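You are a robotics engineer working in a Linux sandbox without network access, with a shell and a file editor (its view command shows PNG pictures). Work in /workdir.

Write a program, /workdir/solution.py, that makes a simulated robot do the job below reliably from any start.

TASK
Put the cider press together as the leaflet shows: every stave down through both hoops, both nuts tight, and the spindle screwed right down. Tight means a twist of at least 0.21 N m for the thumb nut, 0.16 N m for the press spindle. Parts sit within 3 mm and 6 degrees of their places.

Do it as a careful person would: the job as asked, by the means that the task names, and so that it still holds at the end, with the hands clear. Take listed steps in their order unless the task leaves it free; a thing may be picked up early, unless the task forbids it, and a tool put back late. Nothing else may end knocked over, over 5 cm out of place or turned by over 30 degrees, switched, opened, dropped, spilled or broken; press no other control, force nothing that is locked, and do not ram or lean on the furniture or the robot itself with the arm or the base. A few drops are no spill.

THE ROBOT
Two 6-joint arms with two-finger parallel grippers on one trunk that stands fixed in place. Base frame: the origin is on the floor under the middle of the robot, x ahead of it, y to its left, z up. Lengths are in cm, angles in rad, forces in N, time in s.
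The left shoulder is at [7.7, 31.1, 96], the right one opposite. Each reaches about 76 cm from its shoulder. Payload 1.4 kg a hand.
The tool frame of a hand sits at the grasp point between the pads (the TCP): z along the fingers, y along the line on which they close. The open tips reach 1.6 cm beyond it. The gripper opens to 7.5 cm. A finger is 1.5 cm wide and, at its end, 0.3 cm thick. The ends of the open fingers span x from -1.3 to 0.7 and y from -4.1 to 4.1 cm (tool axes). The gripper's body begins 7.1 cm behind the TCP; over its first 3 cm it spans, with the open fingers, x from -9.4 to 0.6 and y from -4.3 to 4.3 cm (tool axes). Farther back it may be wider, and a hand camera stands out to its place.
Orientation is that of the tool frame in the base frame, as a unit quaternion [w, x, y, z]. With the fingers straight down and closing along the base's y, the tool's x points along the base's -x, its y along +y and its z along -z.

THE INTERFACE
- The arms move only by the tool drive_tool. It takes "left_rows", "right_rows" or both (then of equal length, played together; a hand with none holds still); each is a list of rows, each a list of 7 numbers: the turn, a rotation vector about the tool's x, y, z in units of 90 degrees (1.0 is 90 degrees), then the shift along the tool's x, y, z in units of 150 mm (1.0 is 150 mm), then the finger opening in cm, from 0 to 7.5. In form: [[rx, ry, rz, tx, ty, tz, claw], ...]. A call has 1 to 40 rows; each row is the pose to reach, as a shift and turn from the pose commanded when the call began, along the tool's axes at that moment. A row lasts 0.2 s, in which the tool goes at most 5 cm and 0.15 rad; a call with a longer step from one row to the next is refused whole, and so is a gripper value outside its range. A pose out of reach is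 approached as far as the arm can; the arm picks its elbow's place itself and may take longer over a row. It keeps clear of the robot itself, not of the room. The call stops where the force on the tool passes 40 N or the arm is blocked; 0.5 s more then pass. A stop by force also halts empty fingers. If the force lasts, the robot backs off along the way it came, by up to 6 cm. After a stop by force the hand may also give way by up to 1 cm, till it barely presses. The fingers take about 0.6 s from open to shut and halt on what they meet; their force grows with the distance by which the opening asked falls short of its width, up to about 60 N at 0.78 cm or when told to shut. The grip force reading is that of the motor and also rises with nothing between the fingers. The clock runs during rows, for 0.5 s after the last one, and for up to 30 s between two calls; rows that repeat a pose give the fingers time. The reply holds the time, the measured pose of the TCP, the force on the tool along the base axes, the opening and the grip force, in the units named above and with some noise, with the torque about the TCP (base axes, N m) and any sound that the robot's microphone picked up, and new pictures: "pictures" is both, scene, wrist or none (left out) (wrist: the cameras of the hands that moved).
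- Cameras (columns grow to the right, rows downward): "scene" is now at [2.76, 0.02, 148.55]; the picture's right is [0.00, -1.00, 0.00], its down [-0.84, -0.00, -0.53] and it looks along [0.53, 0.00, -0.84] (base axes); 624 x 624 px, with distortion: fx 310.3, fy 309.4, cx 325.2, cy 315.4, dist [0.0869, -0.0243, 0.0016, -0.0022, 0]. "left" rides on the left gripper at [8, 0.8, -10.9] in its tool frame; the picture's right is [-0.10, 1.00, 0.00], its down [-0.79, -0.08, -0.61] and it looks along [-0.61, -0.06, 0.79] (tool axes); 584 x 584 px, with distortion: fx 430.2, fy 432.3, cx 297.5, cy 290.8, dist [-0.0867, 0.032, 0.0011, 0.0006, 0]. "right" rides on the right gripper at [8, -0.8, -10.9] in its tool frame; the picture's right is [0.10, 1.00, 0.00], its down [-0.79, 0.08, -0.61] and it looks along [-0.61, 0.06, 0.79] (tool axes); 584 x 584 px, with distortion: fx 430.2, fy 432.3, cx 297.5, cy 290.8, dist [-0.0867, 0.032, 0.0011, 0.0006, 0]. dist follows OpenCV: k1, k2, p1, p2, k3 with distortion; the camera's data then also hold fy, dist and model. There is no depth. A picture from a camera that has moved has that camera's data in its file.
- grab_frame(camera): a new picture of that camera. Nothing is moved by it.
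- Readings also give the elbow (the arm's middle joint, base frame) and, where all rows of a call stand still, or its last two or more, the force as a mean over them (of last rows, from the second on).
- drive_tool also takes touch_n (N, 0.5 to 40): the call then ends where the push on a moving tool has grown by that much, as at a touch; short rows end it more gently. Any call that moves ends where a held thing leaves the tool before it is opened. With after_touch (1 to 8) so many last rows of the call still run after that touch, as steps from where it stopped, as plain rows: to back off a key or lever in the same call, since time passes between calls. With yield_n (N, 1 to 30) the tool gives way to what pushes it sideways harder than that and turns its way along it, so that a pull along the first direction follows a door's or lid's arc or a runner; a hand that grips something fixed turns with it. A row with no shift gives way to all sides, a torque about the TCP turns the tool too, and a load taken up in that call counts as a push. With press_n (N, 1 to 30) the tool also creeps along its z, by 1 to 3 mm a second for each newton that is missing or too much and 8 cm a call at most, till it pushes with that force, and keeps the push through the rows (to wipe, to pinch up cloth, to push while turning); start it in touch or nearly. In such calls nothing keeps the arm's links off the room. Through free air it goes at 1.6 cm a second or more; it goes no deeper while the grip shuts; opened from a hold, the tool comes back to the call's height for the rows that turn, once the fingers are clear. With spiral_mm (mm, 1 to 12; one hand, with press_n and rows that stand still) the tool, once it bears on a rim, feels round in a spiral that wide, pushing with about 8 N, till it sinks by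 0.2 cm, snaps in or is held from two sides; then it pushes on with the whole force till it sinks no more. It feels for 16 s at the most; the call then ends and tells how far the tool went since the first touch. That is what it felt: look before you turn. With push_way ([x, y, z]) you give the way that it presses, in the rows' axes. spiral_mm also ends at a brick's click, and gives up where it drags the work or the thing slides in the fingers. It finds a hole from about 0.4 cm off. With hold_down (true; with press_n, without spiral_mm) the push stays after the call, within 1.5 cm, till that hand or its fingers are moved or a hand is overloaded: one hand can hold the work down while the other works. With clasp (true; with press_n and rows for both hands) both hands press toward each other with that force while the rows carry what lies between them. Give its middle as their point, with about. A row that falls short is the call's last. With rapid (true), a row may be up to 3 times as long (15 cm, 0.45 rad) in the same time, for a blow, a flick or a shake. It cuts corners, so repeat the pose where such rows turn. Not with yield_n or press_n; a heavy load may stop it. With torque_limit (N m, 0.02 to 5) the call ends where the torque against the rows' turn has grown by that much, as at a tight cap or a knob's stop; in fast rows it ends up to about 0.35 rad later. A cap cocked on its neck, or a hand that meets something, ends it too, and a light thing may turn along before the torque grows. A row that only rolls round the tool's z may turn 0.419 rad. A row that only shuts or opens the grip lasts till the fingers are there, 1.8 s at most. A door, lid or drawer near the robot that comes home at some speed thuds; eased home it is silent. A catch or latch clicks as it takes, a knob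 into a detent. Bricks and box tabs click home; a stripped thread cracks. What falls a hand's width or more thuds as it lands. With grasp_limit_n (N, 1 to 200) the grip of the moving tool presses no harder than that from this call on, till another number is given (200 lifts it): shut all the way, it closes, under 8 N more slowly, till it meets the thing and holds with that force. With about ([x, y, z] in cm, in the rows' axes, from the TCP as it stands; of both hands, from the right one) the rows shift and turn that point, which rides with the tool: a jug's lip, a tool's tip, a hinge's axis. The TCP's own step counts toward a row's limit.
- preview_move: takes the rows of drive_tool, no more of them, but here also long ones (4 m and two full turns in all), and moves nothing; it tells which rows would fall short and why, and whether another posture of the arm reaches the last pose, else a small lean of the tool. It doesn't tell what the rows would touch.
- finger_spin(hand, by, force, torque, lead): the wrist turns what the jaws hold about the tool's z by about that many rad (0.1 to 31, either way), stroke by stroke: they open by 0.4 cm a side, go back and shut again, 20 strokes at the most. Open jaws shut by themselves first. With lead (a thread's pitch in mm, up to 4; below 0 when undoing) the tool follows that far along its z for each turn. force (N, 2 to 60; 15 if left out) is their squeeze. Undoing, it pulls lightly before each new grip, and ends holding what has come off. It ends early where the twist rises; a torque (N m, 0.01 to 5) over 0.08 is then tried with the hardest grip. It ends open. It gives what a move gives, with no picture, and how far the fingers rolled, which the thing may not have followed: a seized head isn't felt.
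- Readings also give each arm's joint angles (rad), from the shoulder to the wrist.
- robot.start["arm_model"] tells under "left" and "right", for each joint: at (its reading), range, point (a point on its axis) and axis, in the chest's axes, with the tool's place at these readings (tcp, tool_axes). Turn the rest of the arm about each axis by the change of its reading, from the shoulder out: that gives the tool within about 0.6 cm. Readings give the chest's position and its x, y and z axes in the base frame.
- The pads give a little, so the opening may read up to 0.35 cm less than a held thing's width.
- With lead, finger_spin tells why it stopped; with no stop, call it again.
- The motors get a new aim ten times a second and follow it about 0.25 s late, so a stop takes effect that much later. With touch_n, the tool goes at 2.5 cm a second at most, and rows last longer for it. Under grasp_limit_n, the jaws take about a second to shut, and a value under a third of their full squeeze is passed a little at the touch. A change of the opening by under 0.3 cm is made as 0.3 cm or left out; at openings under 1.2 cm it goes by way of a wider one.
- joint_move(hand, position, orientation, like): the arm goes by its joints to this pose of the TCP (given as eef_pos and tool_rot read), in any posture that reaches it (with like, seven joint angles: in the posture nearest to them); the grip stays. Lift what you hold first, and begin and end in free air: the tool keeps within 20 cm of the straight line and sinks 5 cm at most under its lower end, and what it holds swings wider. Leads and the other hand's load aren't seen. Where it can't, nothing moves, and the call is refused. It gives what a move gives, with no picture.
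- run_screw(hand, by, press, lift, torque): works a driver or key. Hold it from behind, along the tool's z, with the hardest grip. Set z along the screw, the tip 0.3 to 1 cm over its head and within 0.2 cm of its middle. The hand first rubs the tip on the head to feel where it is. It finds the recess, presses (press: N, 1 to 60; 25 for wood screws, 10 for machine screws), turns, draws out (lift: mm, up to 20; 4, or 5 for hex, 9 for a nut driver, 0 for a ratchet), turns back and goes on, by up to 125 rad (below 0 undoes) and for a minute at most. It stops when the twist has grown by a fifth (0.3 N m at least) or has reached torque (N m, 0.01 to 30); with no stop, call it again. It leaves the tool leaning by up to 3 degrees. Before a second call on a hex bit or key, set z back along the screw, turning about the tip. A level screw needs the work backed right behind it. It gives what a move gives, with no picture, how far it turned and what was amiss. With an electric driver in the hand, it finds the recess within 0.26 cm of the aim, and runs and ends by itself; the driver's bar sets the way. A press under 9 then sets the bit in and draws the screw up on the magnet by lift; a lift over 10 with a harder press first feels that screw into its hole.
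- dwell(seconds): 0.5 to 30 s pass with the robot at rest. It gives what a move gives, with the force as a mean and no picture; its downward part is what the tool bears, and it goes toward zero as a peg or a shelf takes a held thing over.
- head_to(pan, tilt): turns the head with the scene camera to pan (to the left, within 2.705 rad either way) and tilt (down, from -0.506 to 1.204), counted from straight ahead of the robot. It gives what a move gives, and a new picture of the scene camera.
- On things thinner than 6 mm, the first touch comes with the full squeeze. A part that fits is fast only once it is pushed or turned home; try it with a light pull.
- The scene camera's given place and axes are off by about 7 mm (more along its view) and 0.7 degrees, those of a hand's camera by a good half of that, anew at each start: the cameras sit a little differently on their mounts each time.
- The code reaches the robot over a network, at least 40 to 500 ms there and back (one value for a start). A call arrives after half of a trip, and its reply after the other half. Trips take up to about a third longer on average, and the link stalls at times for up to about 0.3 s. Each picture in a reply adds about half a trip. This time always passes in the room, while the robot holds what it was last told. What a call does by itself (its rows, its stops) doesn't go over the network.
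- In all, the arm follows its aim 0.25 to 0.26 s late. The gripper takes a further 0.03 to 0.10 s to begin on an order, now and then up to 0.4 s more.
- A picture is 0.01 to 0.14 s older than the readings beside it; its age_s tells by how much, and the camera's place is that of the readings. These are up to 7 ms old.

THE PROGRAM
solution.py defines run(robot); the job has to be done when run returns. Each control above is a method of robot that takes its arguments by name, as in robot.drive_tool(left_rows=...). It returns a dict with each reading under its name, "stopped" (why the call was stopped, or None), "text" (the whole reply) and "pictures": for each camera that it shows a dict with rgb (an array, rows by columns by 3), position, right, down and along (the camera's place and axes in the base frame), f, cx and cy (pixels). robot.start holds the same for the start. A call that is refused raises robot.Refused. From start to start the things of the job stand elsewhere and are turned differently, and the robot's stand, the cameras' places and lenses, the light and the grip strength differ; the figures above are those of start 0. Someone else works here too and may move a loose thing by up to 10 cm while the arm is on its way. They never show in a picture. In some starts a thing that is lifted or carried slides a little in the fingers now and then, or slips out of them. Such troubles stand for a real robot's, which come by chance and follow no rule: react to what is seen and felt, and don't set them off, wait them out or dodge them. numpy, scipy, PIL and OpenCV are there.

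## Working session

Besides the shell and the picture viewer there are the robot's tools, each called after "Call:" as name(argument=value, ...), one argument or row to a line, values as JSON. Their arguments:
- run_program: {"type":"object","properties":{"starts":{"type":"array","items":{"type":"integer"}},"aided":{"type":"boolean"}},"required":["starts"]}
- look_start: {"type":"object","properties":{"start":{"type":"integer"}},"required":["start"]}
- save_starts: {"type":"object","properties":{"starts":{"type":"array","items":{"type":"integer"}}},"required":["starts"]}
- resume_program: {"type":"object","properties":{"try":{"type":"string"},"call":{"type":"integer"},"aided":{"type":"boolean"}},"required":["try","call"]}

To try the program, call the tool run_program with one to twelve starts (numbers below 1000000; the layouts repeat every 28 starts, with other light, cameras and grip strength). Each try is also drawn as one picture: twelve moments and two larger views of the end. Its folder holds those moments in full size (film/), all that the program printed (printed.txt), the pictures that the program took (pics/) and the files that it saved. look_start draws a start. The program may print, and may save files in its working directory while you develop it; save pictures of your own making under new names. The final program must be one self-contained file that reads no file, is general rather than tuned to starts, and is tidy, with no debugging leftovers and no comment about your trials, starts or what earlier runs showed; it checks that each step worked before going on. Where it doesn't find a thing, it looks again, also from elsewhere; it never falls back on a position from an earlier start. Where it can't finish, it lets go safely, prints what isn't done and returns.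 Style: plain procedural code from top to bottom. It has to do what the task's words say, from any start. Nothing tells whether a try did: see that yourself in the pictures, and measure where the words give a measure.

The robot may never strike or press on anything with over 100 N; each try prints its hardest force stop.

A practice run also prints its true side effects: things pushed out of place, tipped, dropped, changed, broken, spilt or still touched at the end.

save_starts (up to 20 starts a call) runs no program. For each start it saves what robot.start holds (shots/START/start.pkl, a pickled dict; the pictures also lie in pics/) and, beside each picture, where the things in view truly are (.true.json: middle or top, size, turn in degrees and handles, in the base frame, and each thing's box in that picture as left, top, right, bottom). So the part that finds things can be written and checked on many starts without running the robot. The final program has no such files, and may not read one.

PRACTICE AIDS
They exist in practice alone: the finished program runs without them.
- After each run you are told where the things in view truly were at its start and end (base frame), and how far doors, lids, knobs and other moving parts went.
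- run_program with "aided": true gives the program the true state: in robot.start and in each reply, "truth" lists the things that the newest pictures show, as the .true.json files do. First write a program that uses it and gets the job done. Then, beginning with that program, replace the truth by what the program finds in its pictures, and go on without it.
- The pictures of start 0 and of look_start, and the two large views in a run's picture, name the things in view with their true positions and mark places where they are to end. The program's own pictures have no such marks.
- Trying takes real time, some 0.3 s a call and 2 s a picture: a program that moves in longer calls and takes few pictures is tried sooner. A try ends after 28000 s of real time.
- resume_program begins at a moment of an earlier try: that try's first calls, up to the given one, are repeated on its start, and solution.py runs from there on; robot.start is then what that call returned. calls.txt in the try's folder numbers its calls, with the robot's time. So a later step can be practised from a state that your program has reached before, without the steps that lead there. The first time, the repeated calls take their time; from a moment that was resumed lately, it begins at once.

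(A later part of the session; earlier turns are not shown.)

```bash
cd /workdir && cat p/07_plan.py p/07b_look.py
```

```text
# ---------------------------------------------------------------- choosing grips

ALL_ROUND = np.arange(0, 360, 15)
TILTS = np.r_[-60:45:7.5, 45:70:2.5, 75:121:7.5]
ANY_TILTS, FAR_TILTS = np.arange(-180, 180, 7.5), np.arange(48, 76, 2)
FLATS = 36, 72, 108, 144, 216, 252, 288, 324


def joined(*sets):
    return [np.concatenate(a) for a in zip(*sets)]


def grips(spots, tilts=TILTS, depth=1.):
    """Tool poses in a thing's frame, with the widths gripped and a cost, for spots (point, headings, width, cost)."""
    found = []
    for point, headings, across, cost in spots:
        towards, tilt = grid(np.radians(headings), np.radians(tilts))
        found.append((backed(pose(leaning(towards, tilt), point), depth), np.full(len(tilt), across),
                      cost + .25 * np.clip(tilt - .35, -1.5, 1.5) ** 2))
    return joined(*found)


def face_grips(aside, depth, cost):
    """Grips on the two faces of the spindle's knob."""
    towards, roll = grid(np.radians(np.arange(0, 360, 3)), [-np.pi / 2, np.pi / 2])
    T = backed(pose(leaning(towards, np.pi / 2) @ turn(UP, roll), (SHAFT + .78) * UP), depth) @ pose(p=aside * EX)
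    return T, np.full(len(T), 1.56), np.full(len(T), cost)


def bush_grips():
    """Grips on the beam's low bush, with the fingertips' lower corners down on the beam."""
    towards, tilt = grid(np.radians(np.r_[60:121:7.5, 240:301:7.5]), np.radians(np.r_[15:45:5, 45:60:2.5]))
    R = leaning(towards, tilt)
    T = pose(R, BEAM_TOP * UP - R @ [.58, 0, TIPS])
    return T, np.full(len(T), 2.4), .3 + .25 * (tilt - .35) ** 2


def stave_grips(heights, tilts=TILTS):
    """Grips on a stave's faces and sides; those off its middle are for one that lies flat."""
    spots = ((0, [0, 180], 1.2, 0), (0, [90, 270], 2.3, 0), (-.35, [90], 2.3, .05), (.35, [270], 2.3, .05))
    return grips([([0, y, z], headings, across, cost + more) for z, cost in heights for y, headings, across, more in spots], tilts)


def wall_grips(angles, across, cost, high=5.35, ahead=0., tilts=TILTS):
    """Grips on the upper hoop, with one finger inside it."""
    return grips([(turn(UP, np.radians(a)) @ [across / 2 + 4.04, s * ahead, high], [a + s * 90], across, cost)
                  for a in angles for s in (-1, 1)], tilts)


GRIPS = dict(
    hoop=wall_grips(FLATS, 1.98, 0),
    stave=stave_grips(((8.3, .02), (7.6, 0))),
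    plunger=grips([([0, 0, z], ALL_ROUND, 2.38, cost) for z, cost in ((8.7, 0), (7.6, .02))]),
    sleeve=grips([([0, 0, z], ALL_ROUND, 1.96, cost) for z, cost in ((3.7, 0), (2.4, .03), (4.9, .08))]),
    beam=grips([([x, 0, 1.08], [0, 180], 3.2, .04 * abs(x)) for x in (0, -3, 3)]),
    nut=grips([([0, 0, 1.08], ALL_ROUND, 3., 0)]),
    spindle=joined(grips([([0, 0, SHAFT + .5], ALL_ROUND, 2 * KNOB, 0)]), face_grips(0, 2.55, .3)))
# Further grips, too slight for fitting a part but good enough for moving it about the table.
ANY_GRIPS = dict(
    GRIPS,
    hoop=joined(GRIPS['hoop'], wall_grips(range(18, 360, 36), 2.3, .3), wall_grips(FLATS, 1.98, .15, 5.65, .6, FAR_TILTS)),
    sleeve=joined(GRIPS['sleeve'], grips([([0, 0, 5.15], ALL_ROUND, 1.96, .2)], FAR_TILTS, 1.25)),
    stave=joined(GRIPS['stave'], stave_grips(((6, .05), (4.5, .05)), ANY_TILTS)),
    beam=joined(GRIPS['beam'], bush_grips()),
    nut=joined(GRIPS['nut'], grips([([0, 0, z], ALL_ROUND, 3., .1) for z in (1.08, .65)], ANY_TILTS),
               grips([([0, 0, 1.25], ALL_ROUND, 3., .2)], FAR_TILTS, 1.2)),
    spindle=joined(GRIPS['spindle'], face_grips(-1.3, 2.1, .4), face_grips(1.3, 2.1, .4),
                   grips([([0, 0, z], ALL_ROUND, across, cost) for z, across, cost in ((4.8, 1.1, .1), (3, 1.1, .2), (1.1, .94, .3))],
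                         np.arange(22.5, 165, 7.5), .8)))
TURNED_OVER = {kind: pose(turn(EX, np.pi), height * UP) for kind, height in dict(stave=9, sleeve=5.6).items()}
# How far above its seat a part clears the press, and how far above it the close fit begins.
CLEAR = dict(hoop=9.4, stave=9., plunger=9., sleeve=8.8, beam=3.2, nut=1.4, spindle=3.6)
ENTRY = dict(CLEAR, stave=6.2, plunger=6.2)
# How far above its seat a threaded part meets its thread.
THREAD_TOP = dict(nut=.72, spindle=1.4)
# The heights above its seat at which a part may be let go. The beam slides down by itself: in the grip it would tip and jam.
DROPS = dict({kind: (0.,) for kind in CLEAR}, stave=(0., .6, 1.2, 1.8), beam=(1.9,), **{kind: (z,) for kind, z in THREAD_TOP.items()})
APPROACH, JAW_GAP, LIGHT_GRIP = 6., 1.3, 16
# Holes into which a fingertip can hook.
HOLES = dict(beam=[[0, 0, BUSH_TOP]], hoop=SLOT * turn(UP, np.arange(10) * np.pi / 5)[:, 0])


def alike(kind, T):
    """The poses in which a part is just as it is at T."""
    poses = T @ pose(turn(UP, np.radians(ALL_ROUND if kind in ROUND else [0, 180])))
    return np.concatenate([poses, poses @ TURNED_OVER[kind]]) if kind in TURNED_OVER else poses


def upright(T):
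    return T[2, 2] > .95


def lift_for(thing):
    """How far a part has to be lifted to come free."""
    if thing['on'] and base_of(thing)['kind'] == 'pan':
        return CLEAR[thing['kind']] + 1
    return 4. if thing['on'] else 2.


def pick_ease(hand, thing, start, tools, across, room):
    """How well a hand takes a thing at start with each of the tool poses; below 0 it cannot.

    The more often a thing has been tried, the less room the fingers ask for.
    """
    way = np.array([tools, backed(tools, APPROACH / 3), backed(tools, APPROACH), raised(tools, lift_for(thing))])
    worth = np.minimum(ease(hand, way).min(0) - .04, .25)
    good = np.flatnonzero(worth > 0)
    gap = clearance(hand, way[:3, good], across[good] + JAW_GAP, room).min(0, initial=9)
    worth[good] = np.where(gap > max(.17 - .1 * thing['tries'], -.1), (worth[good] + .2 * np.clip(gap, 0, .5)) * (1 - .5 * np.abs(tools[good, 2, 1])), -1)
    return worth


def best_pick(thing, skip=()):
    """How well a part can be taken at best, were some things not there, and the balls that the arm then fills."""
    grip, across, _ = ANY_GRIPS[thing['kind']]
    worth = np.array([pick_ease(hand, thing, thing['T'], thing['T'] @ grip, across, obstacles(skip)) for hand in HANDS])
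    h, g = np.unravel_index(worth.argmax(), worth.shape)
    return worth[h, g], arm_balls(HANDS[h], thing['T'] @ grip[g], across[g])


def pick_options(thing, start, choice):
    """For each hand: the grips with which it can take a thing from start, their widths, and how good they are."""
    kind, options = thing['kind'], []
    grip, across, cost = choice[kind]
    if kind in TURNED_OVER and not upright(start):
        grip, across, cost = joined(choice[kind], (TURNED_OVER[kind] @ grip, across, cost))
    cost = cost + RANDOM.uniform(0, .15 * thing['tries'], len(cost)) + .1 * thing['tries']
    room = prism_set([(BULK[kind], start)] + standing([thing]))
    for hand in HANDS:
        taking = pick_ease(hand, thing, start, start @ grip, across, room)
        options += [(hand, grip[taking > 0], across[taking > 0], (taking - cost)[taking > 0])] * int((taking > 0).any())
    return options


def best_put(thing, options, goals, rise=2.5, drops=(0.,)):
    """The best of the options for taking a thing and lowering it by rise to one of the goals, or None.

    Where the hand cannot go all the way down, it may let go at the least of the heights drops that it gets to.
    """
    room, best = obstacles([thing]), None
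    for hand, grip, across, taking in options:
        g, k = grid(np.arange(len(grip)), np.arange(len(goals)))
        put = goals[k] @ grip[g]
        near = slack(inverse(hand, raised(put, rise))) > -.1
        g, k, put = g[near], k[near], put[near]
        room_left = ease(hand, np.array([put, raised(put, rise + 1.5)])).min(0) - .04
        worth = np.where(room_left > 0, taking[g] + np.minimum(room_left, .25) * 1.5, -9)
        worth[carried(put, BALLS[hand][-1:, :3])[:, 0, 2] < TABLE + BALLS[hand][-1, 3] - drops[-1]] = -9
        order = np.argsort(-worth)[:min(np.sum(worth > -9), 400)]
        for some in np.array_split(order, len(order) // 25 + 1):
            if not len(some) or best and worth[some[0]] + .2 < best['worth']:
                break
            heights = np.r_[drops, np.linspace(drops[-1], rise, 5)[1:]]
            gap = clearance(hand, raised(put[some], heights[:, None]), across[g[some]] + .7, room)
            gap = np.minimum.accumulate(gap[::-1])[::-1][:len(drops)]
            total = np.where(gap > .17, worth[some] + .25 * np.minimum(gap, .8) - .12 * np.array(drops)[:, None], -9)
            d, j = np.unravel_index(total.argmax(), total.shape)
            if total[d, j] > (best['worth'] if best else -9):
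                i = some[j]
                best = dict(worth=total[d, j], hand=hand, grip=grip[g[i]], across=across[g[i]], goal=goals[k[i]], drop=drops[d])
    return best


def seat_pose(seat):
    return seat['on']['T'] @ seat['T']


def seat_plan(thing, seat, start):
    kind = thing['kind']
    return best_put(thing, pick_options(thing, start, GRIPS), alike(kind, seat_pose(seat)), CLEAR[kind], DROPS[kind])


def from_arms(points):
    """The level distance of points from the nearer shoulder."""
    return norm(points[..., None, :2] - [SHOULDER[hand][:2] for hand in HANDS]).min(-1)


def free_places(thing, way, count):
    """Poses in which a part can rest in one way, within reach and clear of all else; the better ones tend to come first.

    The beam can also lie on the empty rack.
    """
    rack, places = of_kind('rack')[0], []
    floors = [(*NOW['table'], 40000, obstacles([thing]))]
    if thing['kind'] == 'beam' and len(with_riders(rack)) == 1:
        floors.append((raised(rack['T'], BULK['rack'][0, 3]), BULK['rack'][0, 4:6] - 2.5, count, obstacles([thing, rack])))
    for T, half, samples, room in floors:
        spots = carried(T, RANDOM.uniform(-1, 1, (samples, 3)) * np.r_[half, 0])
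        spots = spots[(np.abs(from_arms(spots) - 46) < 18) & (gaps(spots + UP, 0., room) > 2.5)]
        poses = resting(thing['kind'], way, spots, RANDOM.uniform(0, 2 * np.pi, len(spots)))
        points = carried(poses, SKIN[thing['kind']])
        gap = np.minimum(gaps(points, 0., room, 6.), inland(points)).min(1)
        worth = gap - .5 * np.maximum(from_arms(spots) - 56, 0) + 2 * RANDOM.gumbel(size=len(gap))
        places.append(poses[gap > 1.5][np.argsort(-worth[gap > 1.5])[:count]])
    return np.concatenate(places)


def relay_plan(thing, onward, ways):
    """The best move of a part to rest on the table in one of some ways, or None.

    onward(pose) gives the plan, if any, by which the part would go on from there.
    """
    options, plans = pick_options(thing, thing['T'], ANY_GRIPS), []
    for way in ways if options else []:
        for T in free_places(thing, way, 250):
            if (plan := best_put(thing, options, alike(thing['kind'], T))) and (after := onward(T)):
                plans.append(dict(plan, worth=min(plan['worth'], after['worth'])))
            if len(plans) == 20:
                break
        if plans:
            break
    return max(plans, key=lambda plan: plan['worth'], default=None)


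def raising_plan(thing, start):
    """The best way to stand a part up where it lies, or None."""
    spot = carried(start, [MODEL[thing['kind']]['middle']])[0]
    return best_put(thing, pick_options(thing, start, ANY_GRIPS), pose(turn(UP, np.radians(ALL_ROUND)), [*spot[:2], TABLE]))


def lasso_plan(hoop, thing, options):
    """A plan, out of some options, for taking the hoop frame and lowering it round a far part, with the way for pulling that in."""
    size, room = np.ptp(carried(thing['T'], SKIN[thing['kind']]), axis=0), obstacles([hoop, thing])
    for inner, outer, option in [(*margins, option) for margins in ((3.3, .8), (3.5, .1), (3.65, -.3)) for option in options]:
        inward = unit((SHOULDER[option[0]] - pivot(thing)) * [1, 1, 0])
        centre = pivot(thing) * [1, 1, 0] + inward * (inner - size[:2].max() / 2) + (TABLE + .3) * UP
        goals = pose(turn(UP, np.radians(np.arange(0, 360, 6))), centre)
        for far, aside in zip(*grid([9, 6], [0, -.35, .35, -.7, .7])) if best_put(hoop, [option], goals, size[2] + .5) else []:
            way = far * turn(UP, aside) @ inward
            passed = shifted(goals, np.multiply.outer([[0], [.5], [1]], way))
            free = (gaps(carried(passed, SKIN['hoop']), 0., room).min(2) > [[outer], [.8], [.8]]).all(0)
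            plan = best_put(hoop, [option], goals[free], size[2] + .5)
            if plan and clearance(option[0], shifted(plan['goal'] @ plan['grip'], np.outer([.3, .6, 1], way)), 2., room).min() > .8:
                return dict(plan, way=way, rise=size[2] + 1.5)
    return None


def hook_plan(thing):
    """The best hand, pose over a hole of a far part, and way for drawing that part nearer, or None."""
    kind, room, plans = thing['kind'], obstacles([thing]), []
    top = carried(thing['T'], MODEL[kind]['points'])[:, 2].max()
    for hand in HANDS:
        for hole in carried(thing['T'], HOLES[kind]) if kind in HOLES else []:
            towards, tilt, roll = grid(heading(hole - SHOULDER[hand]) + np.linspace(-.6, .6, 7), np.arange(.6, 1.2, .05), [-.8, 0, .8])
            R, ways = leaning(towards, tilt) @ turn(UP, roll), -7 * turn(UP, towards)[:, :, 0]
            corner = np.c_[-np.sign(R[:, 2, :2].round(3)) * [.58, .3], np.full(len(R), TIPS)]
            tools = pose(R, [*hole[:2], top] - np.einsum('nij,nj->ni', R, corner))
            poses = np.array([raised(tools, 2.), tools, shifted(tools, ways / 2), shifted(tools, ways)])
            drawn_to = carried(thing['T'], SKIN[kind]) + ways[:, None]
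            worth = np.min([ease(hand, poses).min(0) - .04, (clearance(hand, poses, 0., room).min(0) - .6) / 3,
                            gaps(drawn_to, 0., room).min(1) - .5], 0)
            plans.append(dict(worth=worth.max(), hand=hand, over=inv(thing['T']) @ tools[worth.argmax()], way=ways[worth.argmax()]))
    return max((plan for plan in plans if plan['worth'] > 0), key=lambda plan: plan['worth'], default=None)


# ---------------------------------------------------------------- looking round

def lookouts(hand, point, distances):
    """Tool poses from which a hand's camera sees a point, just below the fingertips."""
    towards, tilt, far = grid(heading(point - SHOULDER[hand]) + np.linspace(-1.6, 1.6, 13), np.arange(.1, 1.25, .22), distances)
    R = leaning(towards, tilt)
    return pose(R, point - far[:, None] * (R @ [-.31, 0, .95]) - R @ MOUNT[hand][:3, 3])


def shown(hand, T, points, bodies):
    """The share of some points that a hand's camera sees past bodies, with the tool at T."""
    C = T @ MOUNT[hand]
    xy = flat(C, points)
    depth = cast(stage(C, bodies + hand_bodies(hand, T)), xy)[0]
    return np.mean((depth > (points - C[:3, 3]) @ C[:3, 2] - .5) & (np.abs(xy) < .6).all(1))


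def look_at(points, distances, hands=HANDS, unlike=()):
    """Takes a picture of some points from well above the table, with the empty hand that sees them best, or returns None.

    It is taken from another side than the pictures unlike.
    """
    centre, room, bodies, options = points.mean(0), obstacles(), bodies_of(others_than([])), []
    for hand in hands:
        poses = lookouts(hand, centre, distances)
        poses = poses[ease(hand, poses) > .08]
        balls, radii = arm_balls(hand, poses, 7.5)
        poses = poses[((balls[..., 2] - radii).min(-1) > TABLE + 13) & (clearance(hand, poses, 7.5, room) > 2.9)]
        sight = centre - (poses @ MOUNT[hand])[:, :3, 3]
        worth = -.02 * norm(sight) - np.abs(unit(sight)[:, 2] + .75) + RANDOM.uniform(0, .3, len(poses))
        for cam in unlike:
            worth += 1.5 * np.minimum(norm(unit(sight) - unit(centre - cam['T'][:3, 3])), .7)
        options += [(worth[i] + shown(hand, poses[i], points, bodies), hand, poses[i]) for i in np.argsort(-worth)[:15] if not held(hand)]
    for _, hand, T in sorted(options, key=lambda option: -option[0])[:4]:
        if travel(hand, T, 7.5):
            return review(snap(hand))
    return None


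def watch(hand, points, way):
    """Brings a hand to where its camera sees points from another side than the other hand, which will take the poses way."""
    centre, worker = points.mean(0), OTHER[hand]
    poses = np.concatenate([tool(hand)[None], lookouts(hand, centre, [21, 26, 32])])
    sight = centre - (poses @ MOUNT[hand])[:, :3, 3]
    theirs = unit(centre - (way[0] @ MOUNT[worker])[:3, 3])
    worth = np.minimum(norm(np.cross(unit(sight), theirs)), .9) - .015 * norm(sight) - .8 * np.abs(unit(sight)[:, 2] + .55)
    worth[0] += .2
    good = np.flatnonzero(ease(hand, poses) > .06)
    good = good[clearance(hand, poses[good], width(hand), obstacles(), partner=as_partner(worker, way)) > 2]
    good = good[np.argsort(-worth[good])[:25]]
    bodies = hand_bodies(worker, way[0])
    seen = np.array([shown(hand, poses[i], points, bodies) for i in good])
    for i in good[seen > .3][np.argsort(-(worth[good] + seen)[seen > .3])[:3]]:
        if i == 0 or travel(hand, poses[i], ask=False):
            return True
    return False


def around(point, size):
    return point + np.r_[np.eye(3), -np.eye(3)] * size


def scan(towards):
    """Turns the head, and returns its picture."""
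    reply = NOW['robot'].head_to(pan=float(np.clip(towards, -2, 2)), tilt=.95)
    take_readings(reply)
    return camera('scene', reply['pictures']['scene'])


def inspect(point, distances):
    """Searches a place from two sides for what is lost."""
    cams = []
    for _ in range(2):
        cams += filter(None, [look_at(around(point, [8, 8, 0]), distances, unlike=cams)])
    for thing in lost_things() if cams else []:
        spot(thing, cams, True)


def sift(cam, any_way):
    """Searches a picture for what is lost. A part that may have fallen is then made sure of from two more sides."""
    for thing in lost_things() if cam else []:
        if thing['lost'] and spot(thing, [cam], any_way) and any_way and thing['kind'] in MASS:
            lose(thing)
            inspect(pivot(thing), [28, 35, 43])


def search(any_way=True):
    """Looks for what is lost: where it was, then with the head, then with the hands all over the table."""
    T, half = NOW['table']
    for distances in ([30, 38], [24, 34, 46]):
        for thing in lost_things():
            if thing['was'] and thing['lost'] and any_way:
                inspect(pivot(thing), distances)
            elif thing['was'] and thing['lost']:
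                sift(look_at(around(pivot(thing), [8, 8, 0]), distances), False)
    for aside in (0, -.6, .6):
        if lost_things():
            park()
            sift(review(scan(heading(T[:3, 3]) + aside)), any_way)
    spots = carried(T, np.transpose(grid([-.75, -.25, .25], np.linspace(-1.1, 1.1, 8), [0])) * np.r_[half, 0])
    for point in sorted(spots, key=from_arms):
        if lost_things():
            sift(look_at(around(point, [8, 8, 0]), [34, 42, 50]), any_way)
    if any(thing['kind'] in MASS or thing['kind'] in ('pan', 'rack') for thing in lost_things()):
        raise RuntimeError('I cannot find the ' + ', '.join(thing['kind'] for thing in lost_things()))


def survey():
    """Finds the table and everything on it, and learns on the way how the arms and cameras are off."""
    for kind in ('leaflet', 'pan', 'rack'):
        new_thing(kind)
    for x, y in zip(*grid(np.arange(-2, 3) * 4.6, [-2.6, 2.6])):
        new_thing('stave', pose(p=[x, y, .6]), of_kind('rack')[0])
    for kind in ('hoop', 'beam', 'plunger', 'block', 'spindle', 'sleeve', 'sleeve', 'nut', 'nut'):
        new_thing(kind)
    balance(snap('scene'), np.transpose(grid(np.linspace(6, 15, 20), np.linspace(-18, 18, 40), [86])), TRUNK_GREY)
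    park()
    for towards in (0, 1, -1):
        if NOW['table'] is None:
            map_table(scan(towards))
    if NOW['table'] is None:
        raise RuntimeError('I cannot find the table')
    for aside in (.7, -.7, 0):
        cam = scan(heading(NOW['table'][0][:3, 3]) + aside)
        map_table(cam)
    sift(cam, False)
    for hand in HANDS:
        start, cams = MOUNT[hand], []
        for towards in heading(NOW['table'][0][:3, 3] - SHOULDER[hand]) + SIDE[hand] * np.array([.35, -.15, .85, 1.35]):
            T = pose(leaning(towards, .4), SHOULDER[hand] + turn(UP, towards)[:, 0] * 30 + UP * 10)
            travel(hand, T, 7.5)
            balance(snap(hand), CELLS[NOW['green']], TABLE_GREEN)
            cams.append(snap(hand))
            fit_mount(cams, start)
            sift(review(cams[-1]), False)
            if len(cams) % 2 == 0:
                map_table(scan(heading(NOW['table'][0][:3, 3]) + .7 * SIDE[hand]))
    for _ in range(2):
        search(False)
        for thing in others_than([]):
            if not thing['checked'] and not thing['on'] and thing['kind'] != 'leaflet':
                sift(look_at(around(pivot(thing), [4, 4, 0]), [28, 36, 44]), False)
    search(False)
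```

```bash
cd /workdir && cat p/08_work.py p/09_screw.py
```

```text
# ---------------------------------------------------------------- taking and fitting parts

def relook(cams, thing, least=.33):
    """Looks at a standing thing again, allowing for ever more that it has moved. If it is not there, it counts as lost."""
    base = base_of(thing)
    for shift, angle, astray, worth in ((.08, .005, 0, least), (.8, .1, 0, .33), (.08, .005, base is not thing, .42)):
        if see_anew(cams, [(base, spread(shift, angle, 0, 0)), (thing, astray * spread(.6, .1))], [([thing], worth), (with_riders(base), .33)]):
            return True
    lose(thing if fits(with_riders(base), .3) else base)
    return False


def grasp(thing, plan):
    """Grips a thing where it stands, and tells whether that worked."""
    hand, grip = plan['hand'], plan['grip']
    planned, openings = thing['T'], np.minimum(plan['across'] + np.arange(JAW_GAP, 3, .25), 7.5)
    way = np.array([[backed(planned @ grip, back)] * len(openings) for back in (0, 1, 2, 4, APPROACH)])
    opening = openings[(np.minimum(clearance(hand, way, openings, obstacles()), 1.2).mean(0) + .02 * openings).argmax()]
    if not travel(hand, way[-1, 0], opening, then=way[:1, 0]):
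        return False
    for back, step in ((3., 1.), (0., .6)):
        # A stave stands out little against the others in the rack.
        if not relook([snap(hand)], thing, .18 if base_of(thing)['kind'] == 'rack' else .33):
            return False
        moved = twist_to(planned, thing['T'])
        if norm(moved[:3]) > .6 or norm(moved[3:]) > .1:
            return False
        # The beam's bush is so low that the fingertips have to bear on the beam.
        goal = raised(thing['T'] @ grip, -.4 * (thing['kind'] == 'beam' and plan['across'] < 3))
        if stopped := glide(hand, backed(goal, back), step):
            break
    trace('at grip', thing['kind'], twist_to(goal, tool(hand)), NOW['reply'][hand + '_wrist_force'])
    if not stopped:
        set_jaws(hand, 0., grasp_limit_n=200)
    trace('width', width(hand), plan['across'], opening, NOW['reply'][hand + '_grip_force'])
    if stopped or abs(width(hand) + .1 - plan['across']) > .45:
        set_jaws(hand, opening)
        withdraw(hand)
        doubt(base_of(thing), spread(.5, .05, 0, 0))
        lose(thing)
        return False
    return True


def take(thing, plan):
    """Grips a part and lifts it. Tells whether that worked."""
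    if not grasp(thing, plan):
        return False
    hand, grip = plan['hand'], plan['grip']
    lift, off = lift_for(thing), twist_to(np.eye(4), inv(tool(hand)) @ thing['T'] @ grip) * [1, 0, 1, 0, 1, 0]
    settle_thing(thing, twisted(np.eye(4), off) @ inv(grip), spread(.12, .025), hand=hand)
    thing.update(seat=None, across=width(hand) + .1)
    set_load(hand, MASS[thing['kind']])
    glide(hand, raised(aimed(hand), lift), 1.)
    return True


def let_go(hand, T, cov, on=None):
    """Opens the hand, believing its load to come to rest at T, and draws back."""
    thing, opening = held(hand), width(hand) + .8
    set_jaws(hand, opening)
    settle_thing(thing, T, cov, on)
    set_load(hand, 0.)
    withdraw(hand)


def misfit(thing, seat):
    """How far a part is from its seat: sideways (at its fitting points), in height, and in tilt."""
    D = inv(seat_pose(seat)) @ where(thing)
    points = np.array([[-ROD, 0, 0], [ROD, 0, 0]]) if thing['kind'] in ('hoop', 'beam') else np.zeros((1, 3))
    D = D @ TURNED_OVER[thing['kind']] if D[2, 2] < 0 and thing['kind'] in TURNED_OVER else D
    there = carried(D, points)
    return norm(there[:, None, :2] - points[:, :2]).min(1).max(), there[:, 2].max(), np.arccos(min(D[2, 2], 1))


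def see_held(hand, eyes, at_press):
    """Measures where a hand's load is, against the press or against whatever else shows. Tells whether it was seen."""
    thing, pan, cams = held(hand), of_kind('pan')[0], [snap(eye) for eye in eyes]
    for slip, angle, shift in ((.08, .015, .03), (.6, .15, .5), (1.2, .4, .1), (.3, .1, 1.5)):
        doubts = [(thing, np.diag([slip, .03, slip, angle / 3, angle, angle / 3]) ** 2), (pan, spread(shift, shift / 10, 0, 0) * at_press)]
        if see_anew(cams, doubts, [([thing], .33)] + [(press(), .33)] * at_press, [] if at_press else others_than([])):
            return True
    if at_press and not fits(press(), .33):
        lose(pan)
    return False


def feasible(hand, poses):
    """Tells whether a hand can take poses and open a little there."""
    return ease(hand, poses).min(0) > 0 and clearance(hand, poses, width(hand) + .6, obstacles()).min(0) > -.05


def fit_in(thing, plan, seat):
    """Lowers a held part to its seat, checking by sight that it goes in. Tells whether it is there, still held."""
    hand, kind = plan['hand'], thing['kind']
    way_round, entry = inv(seat_pose(seat)) @ plan['goal'], ENTRY[kind]

    def above(height):
        return raised(seat_pose(seat) @ way_round, height) @ inv(thing['T'])

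    heights = np.array([entry + 1, CLEAR[kind] + 1.5, entry / 2, plan['drop']])
    way = above(heights)
    if not travel(hand, way[1], then=way):
        return False
    mouths = [[-ROD, 0, 0], [ROD, 0, 0]] if kind in ('hoop', 'beam') else [[0, 0, 0]]
    marks = carried(raised(seat_pose(seat), entry + 5.6 * (kind == 'hoop')), mouths)
    eyes = [hand] + [OTHER[hand]] * watch(OTHER[hand], np.vstack([around(mark, 1) for mark in marks]), way)
    if not see_held(hand, eyes, True):
        return False
    for _ in range(5):
        if not feasible(hand, above(heights)):
            trace('not feasible', kind)
            return False
        glide(hand, above(entry + .7), 1.)
        if not see_held(hand, eyes, True):
            return False
        trace('over', kind, misfit(thing, seat))
        for _ in range(3):
            glide(hand, above(entry + .35), .2)
            trace('near', kind, misfit(thing, seat))
            if misfit(thing, seat)[0] < .13:
                break
            glide(hand, above(entry + 1.), .4)
        depth = min(entry - plan['drop'], 1.)
        stopped = glide(hand, above(entry - min(depth + .15, 1.)), .15)
        trace('felt', kind, misfit(thing, seat), NOW['reply'][hand + '_wrist_force'])
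        COV[AT[hand][WANDER], AT[hand][WANDER]] += np.repeat([.2, .006], 3) ** 2
        seen = see_held(hand, eyes, True)
        trace('in', kind, misfit(thing, seat), seen)
        if seen and not stopped and misfit(thing, seat)[1] < entry - .55 * depth:
            stopped = glide(hand, above(plan['drop'] + .1), .5)
            trace('down', kind, misfit(thing, seat), NOW['reply'][hand + '_wrist_force'])
            if not stopped and misfit(thing, seat)[1] < plan['drop'] + .55:
                return True
        glide(hand, raised(aimed(hand), entry + 1 - misfit(thing, seat)[1]), .5)
        fade(hand, 0.)
    return False


def set_down(thing, goal):
    """Puts a held part on the table, and tells whether it has left the hand."""
    hand = thing['hand']
    if travel(hand, raised(goal, 2.5) @ inv(thing['T']), then=[goal @ inv(thing['T'])]):
        see_held(hand, [hand], False)
        if feasible(hand, raised(goal, np.array([0, 2.])) @ inv(thing['T'])):
            glide(hand, goal @ inv(thing['T']), .5)
            let_go(hand, goal, spread(.25, .04, 0, 0))
            relook([snap(hand)], thing)
    return not held(hand)


def put_aside(thing):
    """Empties a hand on to a free place on the table."""
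    hand = thing['hand']
    for way in RESTS[thing['kind']]:
        goals = np.array([alike(thing['kind'], T) for T in free_places(thing, way, 150)]).reshape(-1, 4, 4)
        tools = raised(goals @ inv(thing['T']), np.array([[0], [2.5]]))
        good = np.flatnonzero(ease(hand, tools).min(0, initial=9) > .1)[:300]
        good = good[clearance(hand, tools[0, good], width(hand) + 1, obstacles()) > .3]
        for i in good[np.argsort(norm(tools[0, good, :3, 3] - tool(hand)[:3, 3]))[:3]]:
            if set_down(thing, goals[i]):
                return
    raise RuntimeError('there is no place to put the ' + thing['kind'] + ' down')


def relay(thing, plan):
    """Moves a part to another place on the table."""
    trace('RELAY', thing['kind'], plan['hand'], plan['worth'], thing['T'][:3, 3], plan['goal'][:3, 3])
    try:
        if take(thing, plan) and not set_down(thing, plan['goal']):
            put_aside(thing)
    except InterruptedError as mishap:
        print('Looking again:', mishap)


def fetch(thing, plan):
    """Hooks a fingertip into a part that is too far away to be gripped, and draws it nearer."""
    hand, planned = plan['hand'], thing['T']
    trace('FETCH', thing['kind'], hand, plan['worth'], plan['way'])
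    if travel(hand, raised(planned @ plan['over'], 2.), 1.5) and relook([snap(hand)], thing) and norm(twist_to(planned, thing['T'])[:3]) < .6:
        set_jaws(hand, 0., grasp_limit_n=LIGHT_GRIP)
        glide(hand, raised(thing['T'] @ plan['over'], -.6), .5, free=False)
        glide(hand, shifted(aimed(hand), plan['way']), .5, free=False)
        glide(hand, raised(aimed(hand), 2.5), .5)
        settle_thing(thing, shifted(thing['T'], plan['way']), spread(1., .2, 0, 0))
        set_jaws(hand, 5.)
        relook([snap(hand)], thing)


def lasso(thing):
    """Lowers the hoop frame round a small part that is too far away to be gripped, and pulls that part nearer."""
    hoop = of_kind('hoop')[0]
    plan = lasso_plan(hoop, thing, pick_options(hoop, hoop['T'], ANY_GRIPS))
    trace('LASSO', thing['kind'], plan and (plan['hand'], plan['worth']))
    if not plan:
        possible = lasso_plan(hoop, thing, [(hand, *ANY_GRIPS['hoop'][:2], -ANY_GRIPS['hoop'][2]) for hand in HANDS])
        if plan := possible and relay_plan(hoop, lambda T: lasso_plan(hoop, thing, pick_options(hoop, T, ANY_GRIPS)), [0 * EX]):
            relay(hoop, plan)
        return
    hand, planned = plan['hand'], thing['T']
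    if not take(hoop, plan):
        return
    way = raised(plan['goal'], np.array([plan['rise'], 0])) @ inv(hoop['T'])
    if travel(hand, way[0], then=way) and see_held(hand, [hand], False) and relook([snap(hand)], thing):
        goal = shifted(plan['goal'], twist_to(planned, thing['T'])[:3])
        if norm(twist_to(goal, plan['goal'])) < 1 and not glide(hand, goal @ inv(hoop['T']), .5):
            glide(hand, shifted(aimed(hand), plan['way']), .5, free=False)
            glide(hand, shifted(aimed(hand), -unit(plan['way'])), .5)
            glide(hand, raised(aimed(hand), plan['rise']), .6)
            settle_thing(thing, shifted(thing['T'], plan['way'] - .7 * unit(plan['way'])), spread(1., .01, 0))
            relook([snap(hand)], thing)
    put_aside(hoop)


def seated(thing, seat):
    """Tells whether a part is in its seat, or on the start of its thread."""
    aside, high, tilt = misfit(thing, seat)
    return aside < .35 and high < THREAD_TOP.get(thing['kind'], 0) + .35 and tilt < .1


def seat_part(thing, plan, seat):
    """Takes a part to its seat, lets go, and looks where it has come to rest."""
    hand, kind = plan['hand'], thing['kind']
    trace('PLAN', kind, hand, plan['worth'], plan['across'], plan['drop'], np.degrees(np.arccos(-(plan['goal'] @ plan['grip'])[2, 2])))
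    way_round = inv(seat_pose(seat)) @ plan['goal']
    try:
        if take(thing, plan) and fit_in(thing, plan, seat):
            let_go(hand, raised(seat_pose(seat) @ way_round, THREAD_TOP.get(kind, 0.)), spread(.08, .01, .5, .03), seat['on'])
            relook([snap(eye) for eye in HANDS], thing)
            trace('SEATED', kind, not thing['lost'] and seated(thing, seat), misfit(thing, seat))
        elif held(hand):
            put_aside(thing)
    except InterruptedError as mishap:
        print('Looking again:', mishap)


def loose_parts():
    return [thing for thing in THINGS if thing['kind'] in MASS and not thing['seat'] and base_of(thing)['kind'] != 'rack']


def bring_nearer(loose, seats):
    """Moves one of some parts, none of which can be taken straight to a seat, or else has it looked for afresh."""
    thing = min(loose, key=lambda thing: thing['tries'])
    thing['tries'] += 1
    if thing['tries'] > 9:
        raise RuntimeError('I cannot reach to put in the ' + thing['kind'])
    ways, middle = RESTS[thing['kind']], seat_pose(seats[0])[:3, 3]
    plan = relay_plan(thing, lambda T: next(filter(None, (seat_plan(thing, seat, T) for seat in seats[:2])), None), ways)
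    if not plan and not upright(thing['T']):
        plan = relay_plan(thing, lambda T: dict(worth=9) if upright(T) else raising_plan(thing, T), ways)
    if plan := plan or relay_plan(thing, lambda T: dict(worth=.6 - .02 * norm(T[:3, 3] - middle)), ways):
        relay(thing, plan)
    elif blocking := [other for other in loose_parts() if best_pick(thing)[0] < 0 < min(best_pick(thing, [other])[0], best_pick(other)[0])]:
        if plan := relay_plan(blocking[0], lambda T: dict(worth=.02 * norm(T[:3, 3] - pivot(thing))), RESTS[blocking[0]['kind']]):
            relay(blocking[0], plan)
    elif plan := hook_plan(thing):
        fetch(thing, plan)
    elif not thing['on']:
        lose(thing)


def fill(kind, seats):
    """Puts a part of a kind into each of the seats, in their order where that can be done."""
    for _ in range(2 * len(seats) + 12):
        search()
        for seat in seats:
            for thing in of_kind(kind):
                if not thing['seat'] and seated(thing, seat) and not any(other['seat'] is seat for other in THINGS):
                    settle_thing(thing, thing['T'], spread(.06, .01), seat['on'])
                    thing['seat'] = seat
        free = [seat for seat in seats if not any(thing['seat'] is seat for thing in THINGS)]
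        if not free:
            return
        loose = [thing for thing in of_kind(kind) if not thing['seat']]
        loose.sort(key=lambda thing: (base_of(thing)['kind'] == 'rack', from_arms(pivot(thing))))
        loose = [thing for thing in loose if base_of(thing)['kind'] == 'pan'] or loose[:4]
        for seat in free:
            plans = [(plan, thing) for thing in loose if (plan := seat_plan(thing, seat, thing['T']))]
            if plans:
                plan, thing = max(plans, key=lambda item: item[0]['worth'])
                seat_part(thing, plan, seat)
                thing['tries'] += 1
                break
        else:
            bring_nearer(loose, free)
    raise RuntimeError('the ' + kind + ' does not go in')


# ---------------------------------------------------------------- screwing

# The pitch, the height and width of the wheel, the grip for tightening, and the twist to be read then, friction allowed for.
THREAD = dict(nut=dict(pitch=.125, wheel=1.08, across=3., grip=200, twist=.4),
              spindle=dict(pitch=.3, wheel=SHAFT + .6, across=2 * KNOB, grip=25, twist=.35))
WIDE_GAP = 2.5


def stroke_plan(thing):
    """The hand and lean with the longest stroke round a threaded part: the tool's axes at its middle, and half its angle."""
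    thread, room, plans = THREAD[thing['kind']], obstacles([thing]), []
    centre, angles = seat_pose(thing['seat'])[:3, 3] + thread['wheel'] * UP, np.radians(np.arange(-180, 181, 5))
    for hand in HANDS:
        for tilt in np.radians(np.arange(10, 61, 10)):
            R = leaning(heading(centre - SHOULDER[hand]) + angles, tilt)
            poses = raised(backed(pose(R, centre), 1.), np.array([[0], [misfit(thing, thing['seat'])[1] + .4]]))
            good = ease(hand, poses).min(0) > .06
            good[good] = clearance(hand, poses[:, good], thread['across'] + WIDE_GAP, room).min(0, initial=9) > .2
            q = angles_for(hand, poses[0])
            good[1:] &= np.abs(np.diff(q, axis=0)).max(1) < .2
            for i, j in np.flatnonzero(np.diff(np.r_[0, good, 0])).reshape(-1, 2) - [0, 1]:
                if j > i + 3 and ease(hand, backed(poses[1, (i + j) // 2], 4.)) > .03:
                    half = min(angles[(j - i) // 2] - angles[0], 1.75)
                    plans.append(dict(hand=hand, R=R[(i + j) // 2], half=half, worth=half - .2 * tilt + .3 * min(q[i:j, 2].min(), 1.2)))
    if not plans:
        raise RuntimeError('I cannot reach to turn the ' + thing['kind'])
    return max(plans, key=lambda plan: plan['worth'])


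def gauge(hand, thing):
    """Measures how far a threaded part still is above its seat."""
    cam, pan = snap(hand), of_kind('pan')[0]
    for lift in (.12, .5):
        if see_anew([cam], [(thing, spread(.01, .002, lift)), (pan, spread(lift / 2, lift / 20, 0, 0))], [([thing], .3), (press(), .3)]):
            return misfit(thing, thing['seat'])[1]
    withdraw(hand)
    lose(thing if fits(press(), .3) else pan)
    raise InterruptedError('the ' + thing['kind'] + ' does not show where it should')


def screw(thing, tighten):
    """Runs a threaded part down to its seat, stroke by stroke, and if asked goes on till the twist shows it to be tight."""
    kind, plan = thing['kind'], stroke_plan(thing)
    thread, hand, half = THREAD[kind], plan['hand'], plan['half']
    wide, descent = thread['across'] + WIDE_GAP, thread['pitch'] * half / np.pi
    trace('STROKES', kind, hand, np.degrees(2 * half))

    def poses(angles, heights):
        centre = seat_pose(thing['seat'])[:3, 3] + thread['wheel'] * UP
        return raised(backed(pose(turn(UP, angles) @ plan['R'], centre), 1.), heights)

    def swing(opening, angles, heights, pace, **options):
        way = paced(lambda s: poses(np.interp(s, [0, 1], angles), np.interp(s, [0, 1], heights)), 5, pace)
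        NOW['opening'][hand] = opening
        return play({hand: np.concatenate([NOW['command'][hand][None], commands_for(hand, way, .4)])}, opening > 0, rapid=True, **options)

    def twist():
        return NOW['reply'][hand + '_ft_torque'][2]

    high, tight = misfit(thing, thing['seat'])[1], 0
    if not travel(hand, backed(poses(0., high + .2), 4.), wide, then=poses(np.linspace(-half, half, 7), high)):
        return False
    high = gauge(hand, thing)
    glide(hand, backed(poses(0., high + .2), 3.), 1.)
    high = gauge(hand, thing)
    glide(hand, poses(0., high + .2), .6)
    swing(wide, [0., -half], [high + .2] * 2, .2)
    high, at = gauge(hand, thing), -half
    stiff, done = False, False
    for stroke in range(int(2 * high / descent) + 12):
        swing(wide, [at, half], [high + .2] * 2, .3)
        at = half
        if stroke % 3 == 0 or high < .12 + descent or stiff:
            high = gauge(hand, thing)
            trace('gauge', kind, high)
        down = high < .12 or stiff and high < .3
        done = down and (tight >= 2 or not tighten)
        if done:
            break
        if down:
            while at > .18 - half and tight < 2:
                swing(0., [at, at - .18], [high] * 2, .08, grasp_limit_n=thread['grip'])
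                at, tight = at - .18, tight + (twist() > thread['twist'])
                trace('twist', kind, twist(), width(hand))
        else:
            push = .25 * (high > THREAD_TOP[kind] - .08)
            stopped = swing(0., [at, -half], [high - push, high - push - descent], .2, grasp_limit_n=LIGHT_GRIP)
            trace('turn', kind, twist(), width(hand), NOW['reply'][hand + '_wrist_force'])
            at, stiff = -half, twist() > .17
            if stopped or width(hand) < thread['across'] - .6:
                at = heading((tool(hand)[:3, :3] @ plan['R'].T)[:, 0])
                break
            thing['T'], high = raised(thing['T'], -descent), high - descent
    swing(wide, [at, 0.], [high + .2] * 2, .3)
    withdraw(hand)
    return done


def screw_home(thing, tighten):
    if not thing.get('tight') and not any(screw(thing, tighten) for _ in range(3)):
        raise RuntimeError('the ' + thing['kind'] + ' does not screw down tight')
    thing['tight'] = thing.get('tight') or tighten
```

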